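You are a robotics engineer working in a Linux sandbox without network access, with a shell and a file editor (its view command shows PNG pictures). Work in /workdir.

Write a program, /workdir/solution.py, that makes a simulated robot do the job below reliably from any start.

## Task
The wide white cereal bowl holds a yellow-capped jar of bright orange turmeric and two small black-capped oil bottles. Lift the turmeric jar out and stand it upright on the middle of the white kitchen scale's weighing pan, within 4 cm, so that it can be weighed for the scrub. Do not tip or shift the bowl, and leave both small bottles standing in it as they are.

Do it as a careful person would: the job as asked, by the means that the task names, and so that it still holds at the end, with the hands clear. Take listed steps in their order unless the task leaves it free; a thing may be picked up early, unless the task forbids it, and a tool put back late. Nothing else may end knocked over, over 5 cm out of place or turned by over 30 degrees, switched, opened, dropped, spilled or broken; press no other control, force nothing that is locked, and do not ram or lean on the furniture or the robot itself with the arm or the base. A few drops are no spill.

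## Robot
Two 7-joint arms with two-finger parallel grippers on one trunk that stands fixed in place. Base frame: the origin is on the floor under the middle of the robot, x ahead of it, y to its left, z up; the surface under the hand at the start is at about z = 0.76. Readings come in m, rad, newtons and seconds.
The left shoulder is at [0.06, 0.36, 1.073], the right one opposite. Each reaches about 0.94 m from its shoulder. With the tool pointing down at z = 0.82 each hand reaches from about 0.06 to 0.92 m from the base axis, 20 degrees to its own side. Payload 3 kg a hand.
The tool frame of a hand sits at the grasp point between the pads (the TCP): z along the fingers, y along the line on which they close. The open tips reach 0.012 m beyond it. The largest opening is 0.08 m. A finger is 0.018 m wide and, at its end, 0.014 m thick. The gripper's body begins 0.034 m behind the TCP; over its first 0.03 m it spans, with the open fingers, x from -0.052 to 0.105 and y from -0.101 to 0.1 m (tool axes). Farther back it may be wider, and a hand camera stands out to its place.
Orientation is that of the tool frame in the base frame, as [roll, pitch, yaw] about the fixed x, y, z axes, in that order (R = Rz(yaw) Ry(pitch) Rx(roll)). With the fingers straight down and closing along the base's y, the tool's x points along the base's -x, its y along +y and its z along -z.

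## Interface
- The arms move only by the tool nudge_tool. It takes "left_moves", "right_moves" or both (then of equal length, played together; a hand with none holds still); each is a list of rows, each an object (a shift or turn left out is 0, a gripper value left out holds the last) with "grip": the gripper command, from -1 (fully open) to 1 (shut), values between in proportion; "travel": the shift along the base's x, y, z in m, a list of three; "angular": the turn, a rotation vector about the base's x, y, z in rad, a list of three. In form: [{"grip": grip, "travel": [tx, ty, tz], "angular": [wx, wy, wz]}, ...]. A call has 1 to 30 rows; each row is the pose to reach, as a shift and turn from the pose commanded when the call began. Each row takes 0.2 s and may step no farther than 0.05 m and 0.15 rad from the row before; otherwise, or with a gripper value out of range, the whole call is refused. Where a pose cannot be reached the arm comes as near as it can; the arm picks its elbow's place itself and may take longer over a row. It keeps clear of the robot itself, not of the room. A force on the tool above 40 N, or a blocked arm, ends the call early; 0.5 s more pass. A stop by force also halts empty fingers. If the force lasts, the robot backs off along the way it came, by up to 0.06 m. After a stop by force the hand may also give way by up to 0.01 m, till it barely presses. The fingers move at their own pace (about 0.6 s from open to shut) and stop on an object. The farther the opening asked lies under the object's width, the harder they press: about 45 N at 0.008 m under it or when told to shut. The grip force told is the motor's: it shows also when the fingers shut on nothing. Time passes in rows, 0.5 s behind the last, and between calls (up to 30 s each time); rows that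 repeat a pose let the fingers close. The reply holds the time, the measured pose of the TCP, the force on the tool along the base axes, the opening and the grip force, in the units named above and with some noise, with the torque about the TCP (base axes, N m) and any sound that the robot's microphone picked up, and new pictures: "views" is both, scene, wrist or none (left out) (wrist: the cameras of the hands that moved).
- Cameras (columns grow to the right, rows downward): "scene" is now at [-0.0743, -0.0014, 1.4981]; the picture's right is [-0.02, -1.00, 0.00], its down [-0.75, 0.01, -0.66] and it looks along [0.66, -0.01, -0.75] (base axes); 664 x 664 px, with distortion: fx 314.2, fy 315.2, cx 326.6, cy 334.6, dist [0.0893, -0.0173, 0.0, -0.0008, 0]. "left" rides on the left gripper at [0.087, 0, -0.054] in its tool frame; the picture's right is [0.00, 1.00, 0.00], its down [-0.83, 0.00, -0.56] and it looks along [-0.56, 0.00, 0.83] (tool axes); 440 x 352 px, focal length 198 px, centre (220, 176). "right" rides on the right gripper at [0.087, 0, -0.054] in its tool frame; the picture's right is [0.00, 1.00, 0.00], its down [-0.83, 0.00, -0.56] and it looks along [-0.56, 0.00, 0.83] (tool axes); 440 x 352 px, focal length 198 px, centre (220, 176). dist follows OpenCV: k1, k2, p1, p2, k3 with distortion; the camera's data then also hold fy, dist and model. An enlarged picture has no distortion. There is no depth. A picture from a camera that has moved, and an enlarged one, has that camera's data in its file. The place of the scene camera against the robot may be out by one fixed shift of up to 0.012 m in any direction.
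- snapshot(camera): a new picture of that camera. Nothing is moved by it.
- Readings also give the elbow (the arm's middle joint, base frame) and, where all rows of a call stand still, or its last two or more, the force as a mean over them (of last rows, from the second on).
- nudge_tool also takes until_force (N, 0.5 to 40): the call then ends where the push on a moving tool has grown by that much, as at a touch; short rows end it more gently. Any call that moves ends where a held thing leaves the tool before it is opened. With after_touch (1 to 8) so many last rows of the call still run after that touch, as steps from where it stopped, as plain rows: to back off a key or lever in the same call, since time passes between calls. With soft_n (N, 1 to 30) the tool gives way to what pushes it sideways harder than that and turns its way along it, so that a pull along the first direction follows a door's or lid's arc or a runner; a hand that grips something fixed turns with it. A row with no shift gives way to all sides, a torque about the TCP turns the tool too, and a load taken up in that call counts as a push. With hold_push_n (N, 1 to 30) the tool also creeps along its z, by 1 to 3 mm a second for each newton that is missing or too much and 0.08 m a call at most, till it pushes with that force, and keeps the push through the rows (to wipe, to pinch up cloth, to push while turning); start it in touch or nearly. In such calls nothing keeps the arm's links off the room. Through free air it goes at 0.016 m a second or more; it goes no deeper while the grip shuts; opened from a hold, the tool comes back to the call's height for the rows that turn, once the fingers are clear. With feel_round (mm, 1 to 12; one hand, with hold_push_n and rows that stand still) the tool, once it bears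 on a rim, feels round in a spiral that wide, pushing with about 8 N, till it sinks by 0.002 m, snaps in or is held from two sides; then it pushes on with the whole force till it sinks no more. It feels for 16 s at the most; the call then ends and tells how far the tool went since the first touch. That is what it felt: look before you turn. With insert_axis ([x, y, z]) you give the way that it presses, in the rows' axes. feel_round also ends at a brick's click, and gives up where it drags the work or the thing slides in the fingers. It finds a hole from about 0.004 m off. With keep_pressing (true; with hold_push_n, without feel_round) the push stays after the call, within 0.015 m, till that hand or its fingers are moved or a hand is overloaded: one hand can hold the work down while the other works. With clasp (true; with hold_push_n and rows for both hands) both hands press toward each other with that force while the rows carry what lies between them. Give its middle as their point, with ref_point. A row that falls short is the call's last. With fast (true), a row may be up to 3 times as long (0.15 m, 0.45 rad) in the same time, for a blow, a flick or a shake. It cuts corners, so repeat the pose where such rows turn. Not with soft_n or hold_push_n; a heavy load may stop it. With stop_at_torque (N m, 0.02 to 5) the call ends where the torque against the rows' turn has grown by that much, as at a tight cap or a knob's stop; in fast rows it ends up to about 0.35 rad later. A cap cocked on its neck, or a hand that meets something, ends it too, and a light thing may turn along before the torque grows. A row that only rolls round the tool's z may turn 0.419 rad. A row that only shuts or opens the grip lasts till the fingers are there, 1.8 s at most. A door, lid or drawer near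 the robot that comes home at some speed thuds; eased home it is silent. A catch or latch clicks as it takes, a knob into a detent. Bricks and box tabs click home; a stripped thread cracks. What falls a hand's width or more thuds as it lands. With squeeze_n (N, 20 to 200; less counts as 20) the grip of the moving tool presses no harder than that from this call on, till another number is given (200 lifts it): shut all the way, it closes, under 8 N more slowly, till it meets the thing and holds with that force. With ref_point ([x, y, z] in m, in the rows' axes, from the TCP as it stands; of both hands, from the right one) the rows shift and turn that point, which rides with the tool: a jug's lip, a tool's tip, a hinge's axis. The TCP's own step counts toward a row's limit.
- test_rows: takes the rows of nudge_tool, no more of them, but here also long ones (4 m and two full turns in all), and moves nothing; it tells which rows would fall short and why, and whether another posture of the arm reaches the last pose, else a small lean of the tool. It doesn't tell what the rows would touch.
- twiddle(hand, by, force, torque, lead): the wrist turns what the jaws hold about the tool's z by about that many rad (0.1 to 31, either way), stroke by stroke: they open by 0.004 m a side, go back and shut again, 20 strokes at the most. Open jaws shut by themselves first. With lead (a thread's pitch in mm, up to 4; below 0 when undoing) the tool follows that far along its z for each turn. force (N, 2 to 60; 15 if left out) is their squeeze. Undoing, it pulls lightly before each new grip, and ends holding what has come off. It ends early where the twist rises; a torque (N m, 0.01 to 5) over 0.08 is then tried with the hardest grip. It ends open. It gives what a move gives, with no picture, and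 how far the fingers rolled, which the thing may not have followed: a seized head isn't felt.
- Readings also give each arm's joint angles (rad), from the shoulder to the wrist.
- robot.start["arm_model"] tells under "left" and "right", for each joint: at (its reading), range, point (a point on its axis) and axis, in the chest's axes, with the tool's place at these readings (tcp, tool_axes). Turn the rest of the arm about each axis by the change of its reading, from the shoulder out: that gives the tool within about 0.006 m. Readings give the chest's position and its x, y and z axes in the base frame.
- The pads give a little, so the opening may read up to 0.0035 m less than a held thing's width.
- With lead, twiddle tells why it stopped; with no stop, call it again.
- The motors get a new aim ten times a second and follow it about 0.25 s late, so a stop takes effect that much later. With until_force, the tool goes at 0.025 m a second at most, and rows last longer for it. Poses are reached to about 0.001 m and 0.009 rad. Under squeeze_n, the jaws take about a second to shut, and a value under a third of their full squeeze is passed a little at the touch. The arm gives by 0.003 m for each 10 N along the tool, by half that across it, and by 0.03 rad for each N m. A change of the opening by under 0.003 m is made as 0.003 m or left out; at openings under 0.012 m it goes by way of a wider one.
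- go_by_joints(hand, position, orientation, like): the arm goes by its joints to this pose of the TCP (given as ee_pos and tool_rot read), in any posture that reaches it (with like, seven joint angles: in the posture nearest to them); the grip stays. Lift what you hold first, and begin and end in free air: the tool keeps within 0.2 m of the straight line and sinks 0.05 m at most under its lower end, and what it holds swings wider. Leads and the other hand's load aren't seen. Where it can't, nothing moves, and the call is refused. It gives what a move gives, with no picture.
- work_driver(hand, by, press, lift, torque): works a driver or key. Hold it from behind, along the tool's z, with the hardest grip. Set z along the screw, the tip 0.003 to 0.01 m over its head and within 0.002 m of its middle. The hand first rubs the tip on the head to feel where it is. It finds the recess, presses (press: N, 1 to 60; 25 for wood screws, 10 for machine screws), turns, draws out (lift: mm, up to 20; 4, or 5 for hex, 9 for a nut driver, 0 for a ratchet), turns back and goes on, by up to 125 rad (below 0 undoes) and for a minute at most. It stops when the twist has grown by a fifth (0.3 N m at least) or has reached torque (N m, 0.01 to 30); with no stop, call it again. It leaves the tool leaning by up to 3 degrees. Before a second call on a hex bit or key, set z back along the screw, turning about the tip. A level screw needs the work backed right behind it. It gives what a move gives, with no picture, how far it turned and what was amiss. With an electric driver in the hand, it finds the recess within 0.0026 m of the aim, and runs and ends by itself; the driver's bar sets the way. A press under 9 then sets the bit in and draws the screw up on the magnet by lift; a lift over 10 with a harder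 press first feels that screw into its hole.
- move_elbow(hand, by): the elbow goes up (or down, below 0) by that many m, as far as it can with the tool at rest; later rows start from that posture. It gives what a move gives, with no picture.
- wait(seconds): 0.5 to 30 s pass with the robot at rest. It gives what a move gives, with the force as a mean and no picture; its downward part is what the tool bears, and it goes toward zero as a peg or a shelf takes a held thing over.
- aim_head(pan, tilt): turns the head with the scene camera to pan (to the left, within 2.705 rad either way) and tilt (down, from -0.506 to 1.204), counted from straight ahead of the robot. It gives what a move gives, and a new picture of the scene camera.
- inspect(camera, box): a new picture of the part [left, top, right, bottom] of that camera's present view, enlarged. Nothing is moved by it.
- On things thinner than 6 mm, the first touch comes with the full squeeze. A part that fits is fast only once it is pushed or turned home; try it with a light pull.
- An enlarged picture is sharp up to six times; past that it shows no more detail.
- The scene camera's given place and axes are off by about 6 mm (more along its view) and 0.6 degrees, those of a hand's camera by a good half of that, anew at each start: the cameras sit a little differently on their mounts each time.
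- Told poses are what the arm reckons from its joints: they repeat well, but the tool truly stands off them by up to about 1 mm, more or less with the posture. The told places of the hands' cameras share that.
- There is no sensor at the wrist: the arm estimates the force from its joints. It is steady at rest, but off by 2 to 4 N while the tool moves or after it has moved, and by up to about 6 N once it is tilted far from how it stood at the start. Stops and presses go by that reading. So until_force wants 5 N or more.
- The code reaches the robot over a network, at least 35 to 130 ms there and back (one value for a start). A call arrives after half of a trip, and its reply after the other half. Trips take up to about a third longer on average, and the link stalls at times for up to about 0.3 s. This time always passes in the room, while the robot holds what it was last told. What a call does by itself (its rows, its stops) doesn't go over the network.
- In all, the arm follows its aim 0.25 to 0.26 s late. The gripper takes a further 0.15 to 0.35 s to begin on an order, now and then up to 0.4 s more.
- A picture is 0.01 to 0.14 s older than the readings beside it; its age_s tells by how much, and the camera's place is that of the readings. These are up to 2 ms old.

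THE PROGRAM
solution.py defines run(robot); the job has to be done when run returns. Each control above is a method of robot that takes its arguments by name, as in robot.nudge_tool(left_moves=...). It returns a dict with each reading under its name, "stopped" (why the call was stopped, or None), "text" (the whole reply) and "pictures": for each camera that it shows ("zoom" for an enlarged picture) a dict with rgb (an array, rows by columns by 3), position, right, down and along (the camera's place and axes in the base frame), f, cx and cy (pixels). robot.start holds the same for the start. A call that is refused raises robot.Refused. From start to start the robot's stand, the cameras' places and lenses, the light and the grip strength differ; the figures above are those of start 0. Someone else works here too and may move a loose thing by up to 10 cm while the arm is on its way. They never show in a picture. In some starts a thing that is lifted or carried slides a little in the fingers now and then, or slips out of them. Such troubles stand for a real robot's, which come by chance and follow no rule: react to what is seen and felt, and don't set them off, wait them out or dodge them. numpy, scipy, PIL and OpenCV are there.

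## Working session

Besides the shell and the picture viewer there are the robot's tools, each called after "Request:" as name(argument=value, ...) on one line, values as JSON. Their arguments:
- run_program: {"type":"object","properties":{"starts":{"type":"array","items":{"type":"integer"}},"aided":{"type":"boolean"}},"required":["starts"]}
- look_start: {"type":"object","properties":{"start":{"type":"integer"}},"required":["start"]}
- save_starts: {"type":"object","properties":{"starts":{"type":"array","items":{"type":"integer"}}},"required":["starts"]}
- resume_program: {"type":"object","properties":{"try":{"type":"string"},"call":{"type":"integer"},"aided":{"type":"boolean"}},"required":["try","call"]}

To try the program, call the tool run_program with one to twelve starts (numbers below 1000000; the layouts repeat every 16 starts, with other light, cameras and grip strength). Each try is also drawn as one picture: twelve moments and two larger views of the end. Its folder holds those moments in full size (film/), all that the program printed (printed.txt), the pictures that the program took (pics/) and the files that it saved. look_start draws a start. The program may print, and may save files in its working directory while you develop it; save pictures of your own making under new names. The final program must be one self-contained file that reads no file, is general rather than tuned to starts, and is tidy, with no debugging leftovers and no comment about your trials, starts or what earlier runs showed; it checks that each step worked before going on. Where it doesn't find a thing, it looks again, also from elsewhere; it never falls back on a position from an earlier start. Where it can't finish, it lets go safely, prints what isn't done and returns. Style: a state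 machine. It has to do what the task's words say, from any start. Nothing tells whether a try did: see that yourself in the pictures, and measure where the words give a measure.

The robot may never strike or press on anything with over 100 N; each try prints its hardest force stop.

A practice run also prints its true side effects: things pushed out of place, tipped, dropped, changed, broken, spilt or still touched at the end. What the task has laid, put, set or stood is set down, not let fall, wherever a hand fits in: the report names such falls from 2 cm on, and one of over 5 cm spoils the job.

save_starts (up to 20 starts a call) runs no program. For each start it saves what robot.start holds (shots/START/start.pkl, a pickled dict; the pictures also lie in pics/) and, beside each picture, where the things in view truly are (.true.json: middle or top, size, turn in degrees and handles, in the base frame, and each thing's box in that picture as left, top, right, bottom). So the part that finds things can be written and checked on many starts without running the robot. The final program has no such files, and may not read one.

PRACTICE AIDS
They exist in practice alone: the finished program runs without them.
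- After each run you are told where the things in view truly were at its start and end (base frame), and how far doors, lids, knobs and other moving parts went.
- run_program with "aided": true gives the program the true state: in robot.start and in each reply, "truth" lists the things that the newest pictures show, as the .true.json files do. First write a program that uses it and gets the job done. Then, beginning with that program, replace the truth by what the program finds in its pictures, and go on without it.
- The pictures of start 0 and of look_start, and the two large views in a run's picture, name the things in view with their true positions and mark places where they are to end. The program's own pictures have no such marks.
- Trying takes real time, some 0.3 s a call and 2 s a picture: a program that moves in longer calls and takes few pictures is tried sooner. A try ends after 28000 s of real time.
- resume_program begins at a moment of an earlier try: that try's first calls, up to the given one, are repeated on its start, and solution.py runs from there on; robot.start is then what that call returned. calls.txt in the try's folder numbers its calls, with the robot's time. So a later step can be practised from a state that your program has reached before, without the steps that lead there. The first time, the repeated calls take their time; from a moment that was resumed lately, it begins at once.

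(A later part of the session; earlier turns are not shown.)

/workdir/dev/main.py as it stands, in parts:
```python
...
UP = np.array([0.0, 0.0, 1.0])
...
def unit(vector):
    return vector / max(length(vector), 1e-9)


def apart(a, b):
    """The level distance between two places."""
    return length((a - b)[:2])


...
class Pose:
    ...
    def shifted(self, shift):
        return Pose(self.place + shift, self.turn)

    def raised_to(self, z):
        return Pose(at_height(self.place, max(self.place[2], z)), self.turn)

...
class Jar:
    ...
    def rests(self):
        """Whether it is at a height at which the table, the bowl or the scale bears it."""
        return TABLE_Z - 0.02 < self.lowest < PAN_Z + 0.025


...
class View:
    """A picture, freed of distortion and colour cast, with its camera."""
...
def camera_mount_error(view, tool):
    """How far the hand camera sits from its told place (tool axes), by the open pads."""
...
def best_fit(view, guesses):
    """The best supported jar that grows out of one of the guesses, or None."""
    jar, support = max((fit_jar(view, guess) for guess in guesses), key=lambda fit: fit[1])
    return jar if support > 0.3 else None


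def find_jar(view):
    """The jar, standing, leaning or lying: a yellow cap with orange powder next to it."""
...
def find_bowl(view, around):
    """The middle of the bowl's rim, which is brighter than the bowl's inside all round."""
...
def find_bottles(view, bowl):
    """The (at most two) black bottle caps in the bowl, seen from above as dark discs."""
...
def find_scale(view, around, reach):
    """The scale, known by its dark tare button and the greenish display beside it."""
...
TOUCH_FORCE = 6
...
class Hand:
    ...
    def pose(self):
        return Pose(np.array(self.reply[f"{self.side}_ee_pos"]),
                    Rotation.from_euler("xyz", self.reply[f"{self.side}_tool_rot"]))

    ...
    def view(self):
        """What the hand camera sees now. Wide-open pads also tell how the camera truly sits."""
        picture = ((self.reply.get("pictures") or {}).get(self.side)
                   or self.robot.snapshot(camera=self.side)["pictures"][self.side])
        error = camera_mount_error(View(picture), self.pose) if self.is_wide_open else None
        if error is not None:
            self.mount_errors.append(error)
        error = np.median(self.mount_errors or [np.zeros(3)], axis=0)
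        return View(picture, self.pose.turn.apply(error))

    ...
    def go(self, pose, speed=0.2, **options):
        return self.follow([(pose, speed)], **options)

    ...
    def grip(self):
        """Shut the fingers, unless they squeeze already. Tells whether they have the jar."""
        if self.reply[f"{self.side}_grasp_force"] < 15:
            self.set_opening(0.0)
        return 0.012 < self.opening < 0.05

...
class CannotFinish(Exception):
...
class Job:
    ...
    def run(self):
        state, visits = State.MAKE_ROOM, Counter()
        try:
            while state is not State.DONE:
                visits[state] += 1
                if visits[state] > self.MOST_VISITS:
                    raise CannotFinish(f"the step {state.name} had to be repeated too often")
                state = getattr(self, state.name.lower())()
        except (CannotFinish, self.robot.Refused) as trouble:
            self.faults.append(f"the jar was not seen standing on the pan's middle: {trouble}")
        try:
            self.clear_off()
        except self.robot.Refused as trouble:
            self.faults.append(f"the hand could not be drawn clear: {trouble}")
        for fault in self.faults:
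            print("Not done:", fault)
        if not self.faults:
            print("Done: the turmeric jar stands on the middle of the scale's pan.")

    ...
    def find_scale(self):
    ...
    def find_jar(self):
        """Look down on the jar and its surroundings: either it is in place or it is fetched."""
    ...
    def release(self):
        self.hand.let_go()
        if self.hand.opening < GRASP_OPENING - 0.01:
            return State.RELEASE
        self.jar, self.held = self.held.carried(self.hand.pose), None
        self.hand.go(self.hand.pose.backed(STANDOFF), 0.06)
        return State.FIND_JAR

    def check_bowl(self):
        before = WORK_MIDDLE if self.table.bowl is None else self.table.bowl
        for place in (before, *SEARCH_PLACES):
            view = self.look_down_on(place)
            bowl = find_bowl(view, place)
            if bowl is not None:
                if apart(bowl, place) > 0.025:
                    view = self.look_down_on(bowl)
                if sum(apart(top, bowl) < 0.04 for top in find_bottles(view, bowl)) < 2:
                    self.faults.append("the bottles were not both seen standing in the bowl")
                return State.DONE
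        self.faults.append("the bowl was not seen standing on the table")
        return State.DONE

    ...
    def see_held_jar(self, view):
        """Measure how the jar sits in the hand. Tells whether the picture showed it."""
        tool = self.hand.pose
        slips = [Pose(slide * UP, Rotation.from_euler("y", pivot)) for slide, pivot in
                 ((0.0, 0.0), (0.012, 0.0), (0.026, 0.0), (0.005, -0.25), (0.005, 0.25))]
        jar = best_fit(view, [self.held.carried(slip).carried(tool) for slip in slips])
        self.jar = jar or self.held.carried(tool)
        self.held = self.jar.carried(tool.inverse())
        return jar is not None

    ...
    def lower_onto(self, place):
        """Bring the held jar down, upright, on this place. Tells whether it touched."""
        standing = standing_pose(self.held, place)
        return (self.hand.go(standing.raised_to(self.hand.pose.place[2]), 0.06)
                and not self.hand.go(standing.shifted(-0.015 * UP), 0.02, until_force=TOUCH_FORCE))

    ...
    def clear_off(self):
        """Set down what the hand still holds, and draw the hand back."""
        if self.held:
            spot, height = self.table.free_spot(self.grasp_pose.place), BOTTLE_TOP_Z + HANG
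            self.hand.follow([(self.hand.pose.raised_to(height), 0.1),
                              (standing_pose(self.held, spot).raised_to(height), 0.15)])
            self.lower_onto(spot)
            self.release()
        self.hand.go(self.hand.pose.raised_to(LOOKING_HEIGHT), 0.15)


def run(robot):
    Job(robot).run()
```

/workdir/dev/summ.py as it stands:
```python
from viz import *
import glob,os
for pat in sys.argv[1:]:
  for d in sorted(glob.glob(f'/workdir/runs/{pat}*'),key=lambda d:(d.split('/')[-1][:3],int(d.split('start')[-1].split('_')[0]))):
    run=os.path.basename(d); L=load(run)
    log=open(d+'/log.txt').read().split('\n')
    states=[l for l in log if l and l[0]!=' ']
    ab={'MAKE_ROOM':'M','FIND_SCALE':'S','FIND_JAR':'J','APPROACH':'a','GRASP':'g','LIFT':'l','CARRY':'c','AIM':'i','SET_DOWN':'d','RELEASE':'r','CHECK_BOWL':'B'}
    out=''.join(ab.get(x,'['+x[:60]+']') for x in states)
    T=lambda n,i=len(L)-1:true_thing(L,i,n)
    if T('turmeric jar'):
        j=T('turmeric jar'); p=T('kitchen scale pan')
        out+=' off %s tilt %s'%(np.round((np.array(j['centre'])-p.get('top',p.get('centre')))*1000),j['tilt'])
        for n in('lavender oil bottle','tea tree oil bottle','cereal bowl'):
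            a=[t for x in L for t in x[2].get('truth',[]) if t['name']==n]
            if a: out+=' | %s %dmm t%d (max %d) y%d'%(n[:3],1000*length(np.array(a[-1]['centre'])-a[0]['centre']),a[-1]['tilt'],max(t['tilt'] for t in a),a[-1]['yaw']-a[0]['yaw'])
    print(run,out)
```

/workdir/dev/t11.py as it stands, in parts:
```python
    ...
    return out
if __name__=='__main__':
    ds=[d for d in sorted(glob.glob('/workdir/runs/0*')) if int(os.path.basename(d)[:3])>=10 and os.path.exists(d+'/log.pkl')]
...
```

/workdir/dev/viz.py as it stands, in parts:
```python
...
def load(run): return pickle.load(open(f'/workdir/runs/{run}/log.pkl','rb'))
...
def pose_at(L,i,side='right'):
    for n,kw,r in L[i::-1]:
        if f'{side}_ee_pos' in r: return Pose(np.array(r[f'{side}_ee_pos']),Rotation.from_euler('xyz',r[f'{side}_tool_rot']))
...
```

Request:
run_program(starts=[68,69,70,71,72,73], aided=true)

```text
start 68: the program ran to its end; ended at 86 s after 57 calls; force stops 0; side effects: none; picture: runs/024_start68/film.png
truly, at the start (base frame, m): turmeric jar middle [0.48, 0.133, 0.82], turned -90.0 degrees; kitchen scale pan top [0.693, -0.125, 0.778], turned -90.0 degrees; cereal bowl middle [0.48, 0.15, 0.794], turned -90.0 degrees; lavender oil bottle middle [0.489, 0.168, 0.809], turned -87.0 degrees; tea tree oil bottle middle [0.458, 0.162, 0.812], turned -95.0 degrees; lid middle [0.481, 0.136, 0.864], turned -90.0 degrees; lid middle [0.489, 0.168, 0.843], turned -87.0 degrees; lid middle [0.458, 0.163, 0.846], turned -95.0 degrees; kitchen scale tare button middle [0.589, -0.18, 0.779], slid to -0.0 (shut 0.0, open 0.002); kitchen scale middle [0.675, -0.125, 0.769], turned -90.0 degrees; mixing spatula middle [0.67, 0.175, 0.762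], turned -12.0 degrees; quilted glass jar middle [0.711, 0.401, 0.811], turned -90.0 degrees; large measuring spoon middle [0.715, 0.308, 0.769], turned 20.0 degrees; medium measuring spoon middle [0.709, 0.1, 0.766], turned 7.0 degrees; small measuring spoon middle [0.691, 0.051, 0.765], turned -2.0 degrees; honey bottle middle [0.716, 0.491, 0.788], turned -66.0 degrees
truly, at the end (base frame, m): turmeric jar middle [0.69, -0.116, 0.828], turned -33.0 degrees; kitchen scale pan top [0.693, -0.125, 0.778], turned -90.0 degrees; cereal bowl middle [0.48, 0.15, 0.794], turned -90.0 degrees; lavender oil bottle middle [0.49, 0.167, 0.808], turned -86.0 degrees; tea tree oil bottle middle [0.461, 0.156, 0.808], turned -93.0 degrees; lid middle [0.46, 0.155, 0.843], turned -93.0 degrees; lid middle [0.49, 0.166, 0.843], turned -86.0 degrees; vanilla cap middle [0.66, 0.695, 0.858], turned -78.0 degrees; mixing spatula middle [0.67, 0.175, 0.762], turned -12.0 degrees; medium measuring spoon middle [0.709, 0.1, 0.766], turned 7.0 degrees; vanilla extract bottle middle [0.66, 0.695, 0.811], turned -78.0 degrees; small measuring spoon middle [0.691, 0.051, 0.765], turned -2.0 degrees; large measuring spoon middle [0.715, 0.308, 0.769], turned 20.0 degrees; quilted glass jar middle [0.711, 0.401, 0.811], turned -90.0 degrees; metal screw band middle [0.685, 0.598, 0.768], turned -60.0 degrees; honey bottle middle [0.716, 0.491, 0.788], turned -66.0 degrees
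truly, parts that move: kitchen scale tare button slides from 0 (shut) to 2 (open) mm: -0 at the start, -0 to -0 on the way, -0 at the end
FAULT drop(job,4,[0.03,-0.19,0.86])
Done: the turmeric jar stands on the middle of the scale's pan.

start 69: the program ran to its end; ended at 79 s after 50 calls; force stops 0; side effects: none; picture: runs/024_start69/film.png
truly, at the start (base frame, m): turmeric jar middle [0.53, 0.133, 0.82], turned -90.0 degrees; kitchen scale pan top [0.743, -0.125, 0.778], turned -90.0 degrees; cereal bowl middle [0.53, 0.15, 0.794], turned -90.0 degrees; lavender oil bottle middle [0.539, 0.168, 0.809], turned -87.0 degrees; tea tree oil bottle middle [0.508, 0.162, 0.812], turned -95.0 degrees; lid middle [0.508, 0.163, 0.846], turned -95.0 degrees; lid middle [0.531, 0.136, 0.864], turned -90.0 degrees; lid middle [0.539, 0.168, 0.843], turned -87.0 degrees; kitchen scale tare button middle [0.639, -0.18, 0.779], slid to -0.0 (shut 0.0, open 0.002); mixing spatula middle [0.72, 0.175, 0.762], turned -12.0 degrees; kitchen scale middle [0.725, -0.125, 0.769], turned -90.0 degrees; quilted glass jar middle [0.761, 0.401, 0.811], turned -90.0 degrees; large measuring spoon middle [0.765, 0.308, 0.769], turned 20.0 degrees; medium measuring spoon middle [0.759, 0.1, 0.766], turned 7.0 degrees; small measuring spoon middle [0.741, 0.051, 0.765], turned -2.0 degrees; honey bottle middle [0.766, 0.491, 0.788], turned -66.0 degrees
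truly, at the end (base frame, m): turmeric jar middle [0.734, -0.132, 0.828], turned 152.0 degrees; kitchen scale pan top [0.743, -0.125, 0.778], turned -90.0 degrees; cereal bowl middle [0.53, 0.15, 0.794], turned -90.0 degrees; lavender oil bottle middle [0.54, 0.167, 0.808], turned -86.0 degrees; tea tree oil bottle middle [0.511, 0.156, 0.808], turned -100.0 degrees; lid middle [0.511, 0.155, 0.843], turned -100.0 degrees; lid middle [0.54, 0.165, 0.843], turned -86.0 degrees; mixing spatula middle [0.72, 0.175, 0.762], turned -12.0 degrees; vanilla cap middle [0.71, 0.695, 0.858], turned -78.0 degrees; medium measuring spoon middle [0.759, 0.1, 0.766], turned 7.0 degrees; small measuring spoon middle [0.741, 0.051, 0.765], turned -2.0 degrees; large measuring spoon middle [0.765, 0.308, 0.769], turned 20.0 degrees; quilted glass jar middle [0.761, 0.401, 0.811], turned -90.0 degrees; vanilla extract bottle middle [0.71, 0.695, 0.811], turned -78.0 degrees
truly, parts that move: kitchen scale tare button slides from 0 (shut) to 2 (open) mm: -0 at the start, -0 to -0 on the way, -0 at the end
FAULT drop(job,4,[0.2,-0.24,0.865],[0.5,0.3,0])
Done: the turmeric jar stands on the middle of the scale's pan.

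start 70: the program ran to its end; ended at 39 s after 27 calls; force stops 0; side effects: turmeric tipped; picture: runs/024_start70/film.png
truly, at the start (base frame, m): turmeric jar middle [0.53, 0.084, 0.82], turned -90.0 degrees; kitchen scale pan top [0.743, -0.175, 0.778], turned -90.0 degrees; cereal bowl middle [0.53, 0.1, 0.794], turned -90.0 degrees; lavender oil bottle middle [0.539, 0.119, 0.809], turned -87.0 degrees; tea tree oil bottle middle [0.508, 0.113, 0.812], turned -95.0 degrees; lid middle [0.539, 0.118, 0.843], turned -87.0 degrees; lid middle [0.531, 0.086, 0.864], turned -90.0 degrees; kitchen scale tare button middle [0.639, -0.23, 0.779], slid to -0.0 (shut 0.0, open 0.002); lid middle [0.508, 0.113, 0.846], turned -95.0 degrees; quilted glass jar middle [0.761, 0.351, 0.811], turned -90.0 degrees; large measuring spoon middle [0.765, 0.258, 0.769], turned 20.0 degrees; mixing spatula middle [0.72, 0.125, 0.762], turned -12.0 degrees; kitchen scale middle [0.725, -0.175, 0.769], turned -90.0 degrees; honey bottle middle [0.766, 0.441, 0.788], turned -66.0 degrees; medium measuring spoon middle [0.759, 0.05, 0.766], turned 7.0 degrees; small measuring spoon middle [0.741, 0.001, 0.765], turned -2.0 degrees
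truly, at the end (base frame, m): turmeric jar middle [0.555, -0.002, 0.782], turned 59.0 degrees; kitchen scale pan top [0.743, -0.175, 0.778], turned -90.0 degrees; cereal bowl middle [0.53, 0.1, 0.794], turned -90.0 degrees; lavender oil bottle middle [0.54, 0.117, 0.808], turned -86.0 degrees; tea tree oil bottle middle [0.511, 0.106, 0.809], turned -98.0 degrees; lid middle [0.511, 0.103, 0.843], turned -98.0 degrees; lid middle [0.54, 0.115, 0.843], turned -86.0 degrees; lid middle [0.517, 0.021, 0.782], turned 59.0 degrees; mixing spatula middle [0.72, 0.125, 0.762], turned -12.0 degrees; vanilla cap middle [0.71, 0.645, 0.858], turned -78.0 degrees; small measuring spoon middle [0.741, 0.001, 0.765], turned -2.0 degrees; medium measuring spoon middle [0.759, 0.05, 0.766], turned 7.0 degrees; vanilla extract bottle middle [0.71, 0.645, 0.811], turned -78.0 degrees; large measuring spoon middle [0.765, 0.258, 0.769], turned 20.0 degrees
truly, parts that move: kitchen scale tare button slides from 0 (shut) to 2 (open) mm: -0 at the start, -0 to -0 on the way, -0 at the end
FAULT drop(job,4,[0.0,-0.2,0.85],[0,-0.6,0])
Not done: the jar was not seen standing on the pan's middle: there is no room for the fingers round the jar

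start 71: the program ran to its end; ended at 58 s after 40 calls; force stops 0; side effects: none; picture: runs/024_start71/film.png
truly, at the start (base frame, m): turmeric jar middle [0.48, 0.133, 0.82], turned -90.0 degrees; kitchen scale pan top [0.693, -0.125, 0.778], turned -90.0 degrees; cereal bowl middle [0.48, 0.15, 0.794], turned -90.0 degrees; lavender oil bottle middle [0.489, 0.168, 0.809], turned -87.0 degrees; tea tree oil bottle middle [0.458, 0.162, 0.812], turned -95.0 degrees; lid middle [0.489, 0.168, 0.843], turned -87.0 degrees; lid middle [0.481, 0.136, 0.864], turned -90.0 degrees; lid middle [0.458, 0.163, 0.846], turned -95.0 degrees; kitchen scale tare button middle [0.589, -0.18, 0.779], slid to -0.0 (shut 0.0, open 0.002); kitchen scale middle [0.675, -0.125, 0.769], turned -90.0 degrees; mixing spatula middle [0.67, 0.175, 0.762], turned -12.0 degrees; quilted glass jar middle [0.711, 0.401, 0.811], turned -90.0 degrees; large measuring spoon middle [0.715, 0.308, 0.769], turned 20.0 degrees; medium measuring spoon middle [0.709, 0.1, 0.766], turned 7.0 degrees; honey bottle middle [0.716, 0.491, 0.788], turned -66.0 degrees; small measuring spoon middle [0.691, 0.051, 0.765], turned -2.0 degrees
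truly, at the end (base frame, m): turmeric jar middle [0.695, -0.128, 0.828], turned -107.0 degrees; kitchen scale pan top [0.693, -0.125, 0.778], turned -90.0 degrees; cereal bowl middle [0.48, 0.15, 0.794], turned -90.0 degrees; lavender oil bottle middle [0.49, 0.166, 0.809], turned -85.0 degrees; tea tree oil bottle middle [0.46, 0.157, 0.809], turned -89.0 degrees; lid middle [0.46, 0.154, 0.843], turned -89.0 degrees; lid middle [0.489, 0.165, 0.843], turned -85.0 degrees; vanilla cap middle [0.66, 0.695, 0.858], turned -78.0 degrees; mixing spatula middle [0.67, 0.175, 0.762], turned -12.0 degrees; medium measuring spoon middle [0.709, 0.1, 0.766], turned 7.0 degrees; vanilla extract bottle middle [0.66, 0.695, 0.811], turned -78.0 degrees; small measuring spoon middle [0.691, 0.051, 0.765], turned -2.0 degrees; large measuring spoon middle [0.715, 0.308, 0.769], turned 20.0 degrees; quilted glass jar middle [0.711, 0.401, 0.811], turned -90.0 degrees; metal screw band middle [0.685, 0.598, 0.768], turned -60.0 degrees; honey bottle middle [0.716, 0.491, 0.788], turned -66.0 degrees
truly, parts that move: kitchen scale tare button slides from 0 (shut) to 2 (open) mm: -0 at the start, -0 to -0 on the way, -0 at the end
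FAULT drop(job,2)
Done: the turmeric jar stands on the middle of the scale's pan.

start 72: the program ran to its end; ended at 53 s after 37 calls; force stops 0; side effects: lavender oil tipped; tea tree oil tipped; turmeric tipped; lavender oil was pushed out of place; tea tree oil was pushed out of place; turmeric was dropped, not set down; picture: runs/024_start72/film.png
truly, at the start (base frame, m): turmeric jar middle [0.53, 0.133, 0.82], turned -90.0 degrees; kitchen scale pan top [0.743, -0.125, 0.778], turned -90.0 degrees; cereal bowl middle [0.53, 0.15, 0.794], turned -90.0 degrees; lavender oil bottle middle [0.539, 0.168, 0.809], turned -87.0 degrees; tea tree oil bottle middle [0.508, 0.162, 0.812], turned -95.0 degrees; lid middle [0.531, 0.136, 0.864], turned -90.0 degrees; lid middle [0.508, 0.163, 0.846], turned -95.0 degrees; lid middle [0.539, 0.168, 0.843], turned -87.0 degrees; kitchen scale tare button middle [0.639, -0.18, 0.779], slid to -0.0 (shut 0.0, open 0.002); kitchen scale middle [0.725, -0.125, 0.769], turned -90.0 degrees; mixing spatula middle [0.72, 0.175, 0.762], turned -12.0 degrees; quilted glass jar middle [0.761, 0.401, 0.811], turned -90.0 degrees; large measuring spoon middle [0.765, 0.308, 0.769], turned 20.0 degrees; medium measuring spoon middle [0.759, 0.1, 0.766], turned 7.0 degrees; honey bottle middle [0.766, 0.491, 0.788], turned -66.0 degrees; small measuring spoon middle [0.741, 0.051, 0.765], turned -2.0 degrees
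truly, at the end (base frame, m): turmeric jar middle [0.517, 0.136, 0.81], turned -137.0 degrees; kitchen scale pan top [0.743, -0.125, 0.778], turned -90.0 degrees; cereal bowl middle [0.53, 0.15, 0.794], turned -90.0 degrees; lavender oil bottle middle [0.535, 0.19, 0.807], turned -113.0 degrees; tea tree oil bottle middle [0.505, 0.178, 0.806], turned -95.0 degrees; lid middle [0.48, 0.143, 0.833], turned -137.0 degrees; lid middle [0.501, 0.201, 0.832], turned -95.0 degrees; lid middle [0.531, 0.211, 0.834], turned -113.0 degrees; mixing spatula middle [0.72, 0.175, 0.762], turned -12.0 degrees; vanilla extract bottle middle [0.71, 0.695, 0.811], turned -78.0 degrees
truly, parts that move: kitchen scale tare button slides from 0 (shut) to 2 (open) mm: -0 at the start, -0 to -0 on the way, -0 at the end
FAULT drop(job,3)
Not done: the jar was not seen standing on the pan's middle: there is no room for the fingers round the jar

start 73: the program ran to its end; ended at 85 s after 50 calls; force stops 0; side effects: none; picture: runs/024_start73/film.png
truly, at the start (base frame, m): turmeric jar middle [0.53, 0.083, 0.82], turned -90.0 degrees; kitchen scale pan top [0.743, -0.175, 0.778], turned -90.0 degrees; cereal bowl middle [0.53, 0.1, 0.794], turned -90.0 degrees; lavender oil bottle middle [0.539, 0.118, 0.809], turned -87.0 degrees; tea tree oil bottle middle [0.508, 0.112, 0.812], turned -95.0 degrees; lid middle [0.531, 0.086, 0.864], turned -90.0 degrees; lid middle [0.539, 0.118, 0.843], turned -87.0 degrees; lid middle [0.508, 0.113, 0.846], turned -95.0 degrees; kitchen scale tare button middle [0.639, -0.23, 0.779], slid to -0.0 (shut 0.0, open 0.002); mixing spatula middle [0.72, 0.125, 0.762], turned -12.0 degrees; kitchen scale middle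 [0.725, -0.175, 0.769], turned -90.0 degrees; quilted glass jar middle [0.761, 0.351, 0.811], turned -90.0 degrees; large measuring spoon middle [0.765, 0.258, 0.769], turned 20.0 degrees; medium measuring spoon middle [0.759, 0.05, 0.766], turned 7.0 degrees; small measuring spoon middle [0.741, 0.001, 0.765], turned -2.0 degrees; honey bottle middle [0.766, 0.441, 0.788], turned -66.0 degrees
truly, at the end (base frame, m): turmeric jar middle [0.748, -0.182, 0.828], turned 166.0 degrees; kitchen scale pan top [0.743, -0.175, 0.778], turned -90.0 degrees; cereal bowl middle [0.53, 0.1, 0.794], turned -90.0 degrees; lavender oil bottle middle [0.541, 0.117, 0.809], turned -86.0 degrees; tea tree oil bottle middle [0.511, 0.106, 0.809], turned -100.0 degrees; lid middle [0.512, 0.103, 0.843], turned -100.0 degrees; lid middle [0.541, 0.115, 0.843], turned -86.0 degrees; mixing spatula middle [0.72, 0.125, 0.762], turned -12.0 degrees; vanilla cap middle [0.71, 0.645, 0.858], turned -78.0 degrees; medium measuring spoon middle [0.759, 0.05, 0.766], turned 7.0 degrees; large measuring spoon middle [0.765, 0.258, 0.769], turned 20.0 degrees; quilted glass jar middle [0.761, 0.351, 0.811], turned -90.0 degrees; small measuring spoon middle [0.741, 0.001, 0.765], turned -2.0 degrees; vanilla extract bottle middle [0.71, 0.645, 0.811], turned -78.0 degrees
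truly, parts that move: kitchen scale tare button slides from 0 (shut) to 2 (open) mm: -0 at the start, -0 to -0 on the way, -0 at the end
FAULT drop(job,4,[0.18,-0.26,0.865],[-0.4,-0.4,0])
Done: the turmeric jar stands on the middle of the scale's pan.
```

```bash
cd /workdir/dev && python summ.py 024
```

```text
024_start68 MSJaglJJaglciScidrJB[END []] off [-3.  9. 50.] tilt 0 | lav 1mm t2 (max 3) y1 | tea 7mm t1 (max 2) y2 | cer 0mm t0 (max 0) y0
024_start69 MSJaglJJaglciScidrJB[END []] off [-9. -7. 50.] tilt 0 | lav 1mm t3 (max 3) y1 | tea 7mm t2 (max 2) y-5 | cer 0mm t0 (max 0) y0
024_start70 MSJJaglJJa[END ["the jar was not seen standing on the pan's middle: the] off [-188.  173.    4.] tilt 90 | lav 2mm t3 (max 4) y1 | tea 8mm t6 (max 6) y-3 | cer 0mm t0 (max 0) y0
024_start71 MSJaglJaglcidrJB[END []] off [ 2. -3. 50.] tilt 0 | lav 2mm t3 (max 6) y2 | tea 6mm t5 (max 6) y6 | cer 0mm t0 (max 0) y0
024_start72 MSJaglJJaglcJJa[END ["the jar was not seen standing on the pan's middle: the] off [-226.  261.   32.] tilt 59 | lav 22mm t38 (max 39) y-26 | tea 17mm t41 (max 41) y0 | cer 0mm t0 (max 0) y0
024_start73 MSJaglJJaglciScidrJB[END []] off [ 5. -7. 50.] tilt 0 | lav 2mm t3 (max 3) y1 | tea 7mm t5 (max 5) y-5 | cer 0mm t0 (max 0) y0
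```

```bash
cd /workdir/dev && cut -c1-150 ../runs/024_start72/log.txt | sed -n '/^LIFT/,$p' | grep -v "snapshot" | head -70
```

```text
LIFT
   11 18.5 [0.5321, 0.1312, 0.8644] 0.042 32.2  
      true jar [0.531 0.131 0.842] tilt 3 rel [-0.001 -0.    -0.022]
      MOVED tea tree oil bottle [ 0.002 -0.002 -0.001] yaw -97.0 tilt 3
    held [-0.003 -0.001 -0.02 ] [-0.047 -0.032 -0.998] pan [ 0.742 -0.125  0.778]
   13 20.5 [0.536, 0.1122, 0.9266] 0.042 31.6  
      true jar [0.535 0.112 0.904] tilt 3 rel [-0.001 -0.    -0.023]
      MOVED tea tree oil bottle [ 0.001 -0.004 -0.003] yaw -91.0 tilt 0
   14 21.6 [0.5359, 0.1121, 0.9269] 0.0549 0.0  
      true jar [0.53  0.151 0.816] tilt 42 rel [-0.006  0.039 -0.111]
      MOVED lavender oil bottle [ 0.     0.02  -0.003] yaw -92.0 tilt 38
      MOVED tea tree oil bottle [-0.006  0.024 -0.002] yaw -92.0 tilt 39
   15 22.6 [0.5359, 0.1121, 0.9267] 0.0549 0.1  
   16 23.7 [0.5356, 0.1121, 0.9673] 0.0549 0.1  
FIND_JAR
   17 24.9 [0.5356, 0.1121, 0.9674] 0.08 0.0  
   18 26.8 [0.5012, 0.1761, 0.9845] 0.08 0.0  
    jar [0.524 0.178 0.849] [-0.122  0.64   0.758] bowl [0.532 0.146 0.828] [0.54  0.165 0.854] [0.509 0.16  0.854]
FIND_JAR
   20 28.1 [0.4854, 0.2355, 0.9859] 0.08 0.2  
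    jar [0.524 0.179 0.854] [-0.102  0.595  0.797] bowl [0.53  0.147 0.828] [0.501 0.199 0.854] [0.535 0.206 0.854]
APPROACH
   22 29.7 [0.4851, 0.2356, 0.9855] 0.0659 0.0  
   23 31.3 [0.5098, 0.211, 0.9641] 0.0659 0.1  ['right hand out of reach, approached as far as the arm can: row 5 (row 5: the arm is stretched; short 
    jar [0.524 0.178 0.855] [-0.098  0.58   0.809] bowl [0.53  0.147 0.828] [0.501 0.199 0.854] [0.535 0.206 0.854]
GRASP
   25 37.4 [0.5259, 0.1652, 0.8371] 0.0659 0.0  
   27 39.1 [0.5262, 0.1652, 0.8374] 0.042 31.6  
    held [-0.006 -0.    -0.016] [-0.08   0.008 -0.997] pan [ 0.742 -0.125  0.778]
LIFT
   28 40.5 [0.526, 0.1647, 0.8587] 0.042 31.8  
      true jar [0.529 0.15  0.838] tilt 42 rel [ 0.003 -0.015 -0.021]
    held [-0.006  0.001 -0.016] [-0.083  0.02  -0.996] pan [ 0.742 -0.125  0.778]
CARRY
   30 43.6 [0.5597, 0.12, 0.972] 0.0 21.7 stopped in row 12 (right hand): the held thing left the tool; the comm ['heard: thud']
      true jar [0.517 0.136 0.81 ] tilt 59 rel [-0.043  0.016 -0.162]
      MOVED lavender oil bottle [-0.004  0.002  0.001] yaw -113.0 tilt 38
   31 44.7 [0.5596, 0.12, 1.0118] 0.0 22.1  
FIND_JAR
   32 46.1 [0.5596, 0.1199, 1.0119] 0.08 0.1  
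   33 48.8 [0.5217, 0.1943, 0.9853] 0.08 0.1  
    jar [0.476 0.137 0.798] [-0.95   0.11   0.293] bowl [0.53  0.147 0.828] [0.501 0.199 0.854] [0.535 0.206 0.854]
FIND_JAR
   35 50.3 [0.435, 0.1943, 0.9861] 0.08 0.1  
    jar [0.48  0.141 0.844] [-0.808  0.129  0.575] bowl [0.53  0.147 0.828] [0.526 0.203 0.854] [0.499 0.193 0.854]
APPROACH
   37 52.5 [0.4349, 0.1954, 1.0592] 0.08 0.0  
END ["the jar was not seen standing on the pan's middle: there is no room for the fingers round the jar"]
```

```bash
cd /workdir && python - <<'EOF'
p='dev/main.py'; s=open(p).read()
def rep(a,b,n=1):
    global s
    assert s.count(a)==n,(a,s.count(a))
    s=s.replace(a,b)
rep('''        return (self.hand.go(standing.raised_to(self.hand.pose.place[2]), 0.06)
                and not self.hand.go(standing.shifted(-0.015 * UP), 0.02, until_force=TOUCH_FORCE))''',
'''        self.hand.go(standing.raised_to(self.hand.pose.place[2]), 0.06)
        return not self.hand.go(standing.shifted(-0.015 * UP), 0.02, until_force=TOUCH_FORCE)''')
rep('''            self.lower_onto(spot)
            self.release()
''','''            self.lower_onto(spot)
            self.see_held_jar(self.hand.view())
            if self.hand.grip() and not self.jar.rests():
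                raise CannotFinish("it holds the jar and could not set it down")
            self.release()
''')
rep('''        except self.robot.Refused as trouble:
            self.faults.append(f"the hand could not be drawn clear: {trouble}")''','''        except (CannotFinish, self.robot.Refused) as trouble:
            self.faults.append(f"the hand is not clear: {trouble}")''')
rep('''((0.0, 0.0), (0.012, 0.0), (0.026, 0.0), (0.005, -0.25), (0.005, 0.25))]''','''((0, 0), (0.012, 0), (0.024, 0), (0.036, 0), (0.005, -0.25), (0.005, 0.25))]''')
rep("sum(apart(top, bowl) < 0.04 for top","sum(apart(top, bowl) < 0.045 for top")
open(p,'w').write(s)
EOF
awk 'length>100{print FILENAME": "FNR": "length}' dev/main.py; python -m pyflakes dev/main.py 2>&1 | head
cd dev; cat > fuzz.py <<'EOF'
from viz import *
import warnings,time,traceback
from multiprocessing import Pool
cv2.setNumThreads(1)
warnings.simplefilter('error')
def one(seed):
    rng=np.random.default_rng(seed); L=load(['024_start68','024_start72','023_start58','022_start66'][seed%4]); out=[]
    pics=[p for n,k,r in L for p in (r.get('pictures') or {}).values()]
    for k in range(10):
        p=dict(pics[rng.integers(len(pics))]); mode=rng.integers(7); a=np.asarray(p['rgb'])
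        if mode==0: p['rgb']=a*0
        if mode==1: p['rgb']=a*0+255
        if mode==2: p['rgb']=rng.integers(0,255,a.shape).astype(np.uint8)
        if mode==3: p['rgb']=a*0+np.array([230,190,40],np.uint8)
        if mode==4: p['rgb']=a[::-1].copy()
        v=View(p); pl=np.array([rng.uniform(.2,.9),rng.uniform(-.4,.4),rng.uniform(.76,1.1)])
        for name,f in dict(jar=lambda:find_jar(v),fit=lambda:best_fit(v,[Jar(pl,unit(rng.normal(size=3))),Jar(v.position-0.2*UP+1e-4,UP),Jar(v.position+rng.normal(0,.02,3),UP)]),bowl=lambda:find_bowl(v,pl),bot=lambda:find_bottles(v,pl),scale=lambda:find_scale(v,pl,0.3),mount=lambda:camera_mount_error(v,pose_at(L,5))).items():
            try: f()
            except Exception as e: out.append((name,int(mode),repr(e)[:90],traceback.extract_tb(e.__traceback__)[-1].line[:80]))
    return out
if __name__=='__main__':
    for k,v in Counter(sum(Pool(4).map(one,range(16)),[])).items(): print(v,k)
    print('fuzz done')
EOF
time python fuzz.py
```

```text
python3.13: No module named pyflakes
8 ('mount', 4, "RuntimeWarning('invalid value encountered in divide')", 'contrast = cv2.filter2D(patch, -1, outer / outer.sum() - inner / inner.sum())')
11 ('mount', 5, "RuntimeWarning('invalid value encountered in divide')", 'contrast = cv2.filter2D(patch, -1, outer / outer.sum() - inner / inner.sum())')
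8 ('mount', 3, "RuntimeWarning('invalid value encountered in divide')", 'contrast = cv2.filter2D(patch, -1, outer / outer.sum() - inner / inner.sum())')
8 ('mount', 1, "RuntimeWarning('invalid value encountered in divide')", 'contrast = cv2.filter2D(patch, -1, outer / outer.sum() - inner / inner.sum())')
4 ('mount', 2, "RuntimeWarning('invalid value encountered in divide')", 'contrast = cv2.filter2D(patch, -1, outer / outer.sum() - inner / inner.sum())')
5 ('mount', 6, "RuntimeWarning('invalid value encountered in divide')", 'contrast = cv2.filter2D(patch, -1, outer / outer.sum() - inner / inner.sum())')
6 ('mount', 0, "RuntimeWarning('invalid value encountered in divide')", 'contrast = cv2.filter2D(patch, -1, outer / outer.sum() - inner / inner.sum())')
fuzz doneException ignored in: <_io.FileIO name='/workdir/runs/024_start68/log.pkl' mode='rb' closefd=True>
Traceback (most recent call last):
  File "/workdir/dev/viz.py", line 5, in load
    def load(run): return pickle.load(open(f'/workdir/runs/{run}/log.pkl','rb'))
ResourceWarning: unclosed file <_io.BufferedReader name='/workdir/runs/024_start68/log.pkl'>
Exception ignored in: <_io.FileIO name='/workdir/runs/024_start72/log.pkl' mode='rb' closefd=True>
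Traceback (most recent call last):
  File "/workdir/dev/viz.py", line 5, in load
    def load(run): return pickle.load(open(f'/workdir/runs/{run}/log.pkl','rb'))
ResourceWarning: unclosed file <_io.BufferedReader name='/workdir/runs/024_start72/log.pkl'>
Exception ignored in: <_io.FileIO name='/workdir/runs/023_start58/log.pkl' mode='rb' closefd=True>
Traceback (most recent call last):
  File "/workdir/dev/viz.py", line 5, in load
    def load(run): return pickle.load(open(f'/workdir/runs/{run}/log.pkl','rb'))
ResourceWarning: unclosed file <_io.BufferedReader name='/workdir/runs/023_start58/log.pkl'>
Exception ignored in: <_io.FileIO name='/workdir/runs/022_start66/log.pkl' mode='rb' closefd=True>
Traceback (most recent call last):
  File "/workdir/dev/viz.py", line 5, in load
    def load(run): return pickle.load(open(f'/workdir/runs/{run}/log.pkl','rb'))
ResourceWarning: unclosed file <_io.BufferedReader name='/workdir/runs/022_start66/log.pkl'>
Exception ignored in: <_io.FileIO name='/workdir/runs/024_start68/log.pkl' mode='rb' closefd=True>
Traceback (most recent call last):
  File "/workdir/dev/viz.py", line 5, in load
    def load(run): return pickle.load(open(f'/workdir/runs/{run}/log.pkl','rb'))
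ResourceWarning: unclosed file <_io.BufferedReader name='/workdir/runs/024_start68/log.pkl'>
Exception ignored in: <_io.FileIO name='/workdir/runs/024_start72/log.pkl' mode='rb' closefd=True>
Traceback (most recent call last):
  File "/workdir/dev/viz.py", line 5, in load
    def load(run): return pickle.load(open(f'/workdir/runs/{run}/log.pkl','rb'))
ResourceWarning: unclosed file <_io.BufferedReader name='/workdir/runs/024_start72/log.pkl'>
Exception ignored in: <_io.FileIO name='/workdir/runs/023_start58/log.pkl' mode='rb' closefd=True>
Traceback (most recent call last):
  File "/workdir/dev/viz.py", line 5, in load
    def load(run): return pickle.load(open(f'/workdir/runs/{run}/log.pkl','rb'))
ResourceWarning: unclosed file <_io.BufferedReader name='/workdir/runs/023_start58/log.pkl'>
Exception ignored in: <_io.FileIO name='/workdir/runs/022_start66/log.pkl' mode='rb' closefd=True>
Traceback (most recent call last):
  File "/workdir/dev/viz.py", line 5, in load
    def load(run): return pickle.load(open(f'/workdir/runs/{run}/log.pkl','rb'))
ResourceWarning: unclosed file <_io.BufferedReader name='/workdir/runs/022_start66/log.pkl'>
Exception ignored in: <_io.FileIO name='/workdir/runs/024_start68/log.pkl' mode='rb' closefd=True>
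Traceback (most recent call last):
  File "/workdir/dev/viz.py", line 5, in load
    def load(run): return pickle.load(open(f'/workdir/runs/{run}/log.pkl','rb'))
ResourceWarning: unclosed file <_io.BufferedReader name='/workdir/runs/024_start68/log.pkl'>
Exception ignored in: <_io.FileIO name='/workdir/runs/024_start72/log.pkl' mode='rb' closefd=True>
Traceback (most recent call last):
  File "/workdir/dev/viz.py", line 5, in load
    def load(run): return pickle.load(open(f'/workdir/runs/{run}/log.pkl','rb'))
ResourceWarning: unclosed file <_io.BufferedReader name='/workdir/runs/024_start72/log.pkl'>
Exception ignored in: <_io.FileIO name='/workdir/runs/023_start58/log.pkl' mode='rb' closefd=True>
Traceback (most recent call last):
  File "/workdir/dev/viz.py", line 5, in load
    def load(run): return pickle.load(open(f'/workdir/runs/{run}/log.pkl','rb'))
ResourceWarning: unclosed file <_io.BufferedReader name='/workdir/runs/023_start58/log.pkl'>
Exception ignored in: <_io.FileIO name='/workdir/runs/022_start66/log.pkl' mode='rb' closefd=True>
Traceback (most recent call last):
  File "/workdir/dev/viz.py", line 5, in load
    def load(run): return pickle.load(open(f'/workdir/runs/{run}/log.pkl','rb'))
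ResourceWarning: unclosed file <_io.BufferedReader name='/workdir/runs/022_start66/log.pkl'>
Exception ignored in: <_io.FileIO name='/workdir/runs/024_start68/log.pkl' mode='rb' closefd=True>
Traceback (most recent call last):
  File "/workdir/dev/viz.py", line 5, in load
    def load(run): return pickle.load(open(f'/workdir/runs/{run}/log.pkl','rb'))
ResourceWarning: unclosed file <_io.BufferedReader name='/workdir/runs/024_start68/log.pkl'>
Exception ignored in: <_io.FileIO name='/workdir/runs/024_start72/log.pkl' mode='rb' closefd=True>
Traceback (most recent call last):
  File "/workdir/dev/viz.py", line 5, in load
    def load(run): return pickle.load(open(f'/workdir/runs/{run}/log.pkl','rb'))
ResourceWarning: unclosed file <_io.BufferedReader name='/workdir/runs/024_start72/log.pkl'>
Exception ignored in: <_io.FileIO name='/workdir/runs/023_start58/log.pkl' mode='rb' closefd=True>
Traceback (most recent call last):
  File "/workdir/dev/viz.py", line 5, in load
    def load(run): return pickle.load(open(f'/workdir/runs/{run}/log.pkl','rb'))
ResourceWarning: unclosed file <_io.BufferedReader name='/workdir/runs/023_start58/log.pkl'>
Exception ignored in: <_io.FileIO name='/workdir/runs/022_start66/log.pkl' mode='rb' closefd=True>
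Traceback (most recent call last):
  File "/workdir/dev/viz.py", line 5, in load
    def load(run): return pickle.load(open(f'/workdir/runs/{run}/log.pkl','rb'))
ResourceWarning: unclosed file <_io.BufferedReader name='/workdir/runs/022_start66/log.pkl'>
Exception ignored in: <function Pool.__del__ at 0x7fe7a7c8c540>
Traceback (most recent call last):
ResourceWarning: unclosed running multiprocessing pool <multiprocessing.pool.Pool state=RUN pool_size=4>

real	0m29.597s
user	0m55.015s
sys	0m1.606s
```

```bash
cd /workdir && cp dev/main.py solution.py && python -c "import ast;ast.parse(open('solution.py').read())" && grep -n "truth\|open(\|pickle" solution.py; wc -l solution.py
```

```text
528:    def is_wide_open(self):
967 solution.py
```

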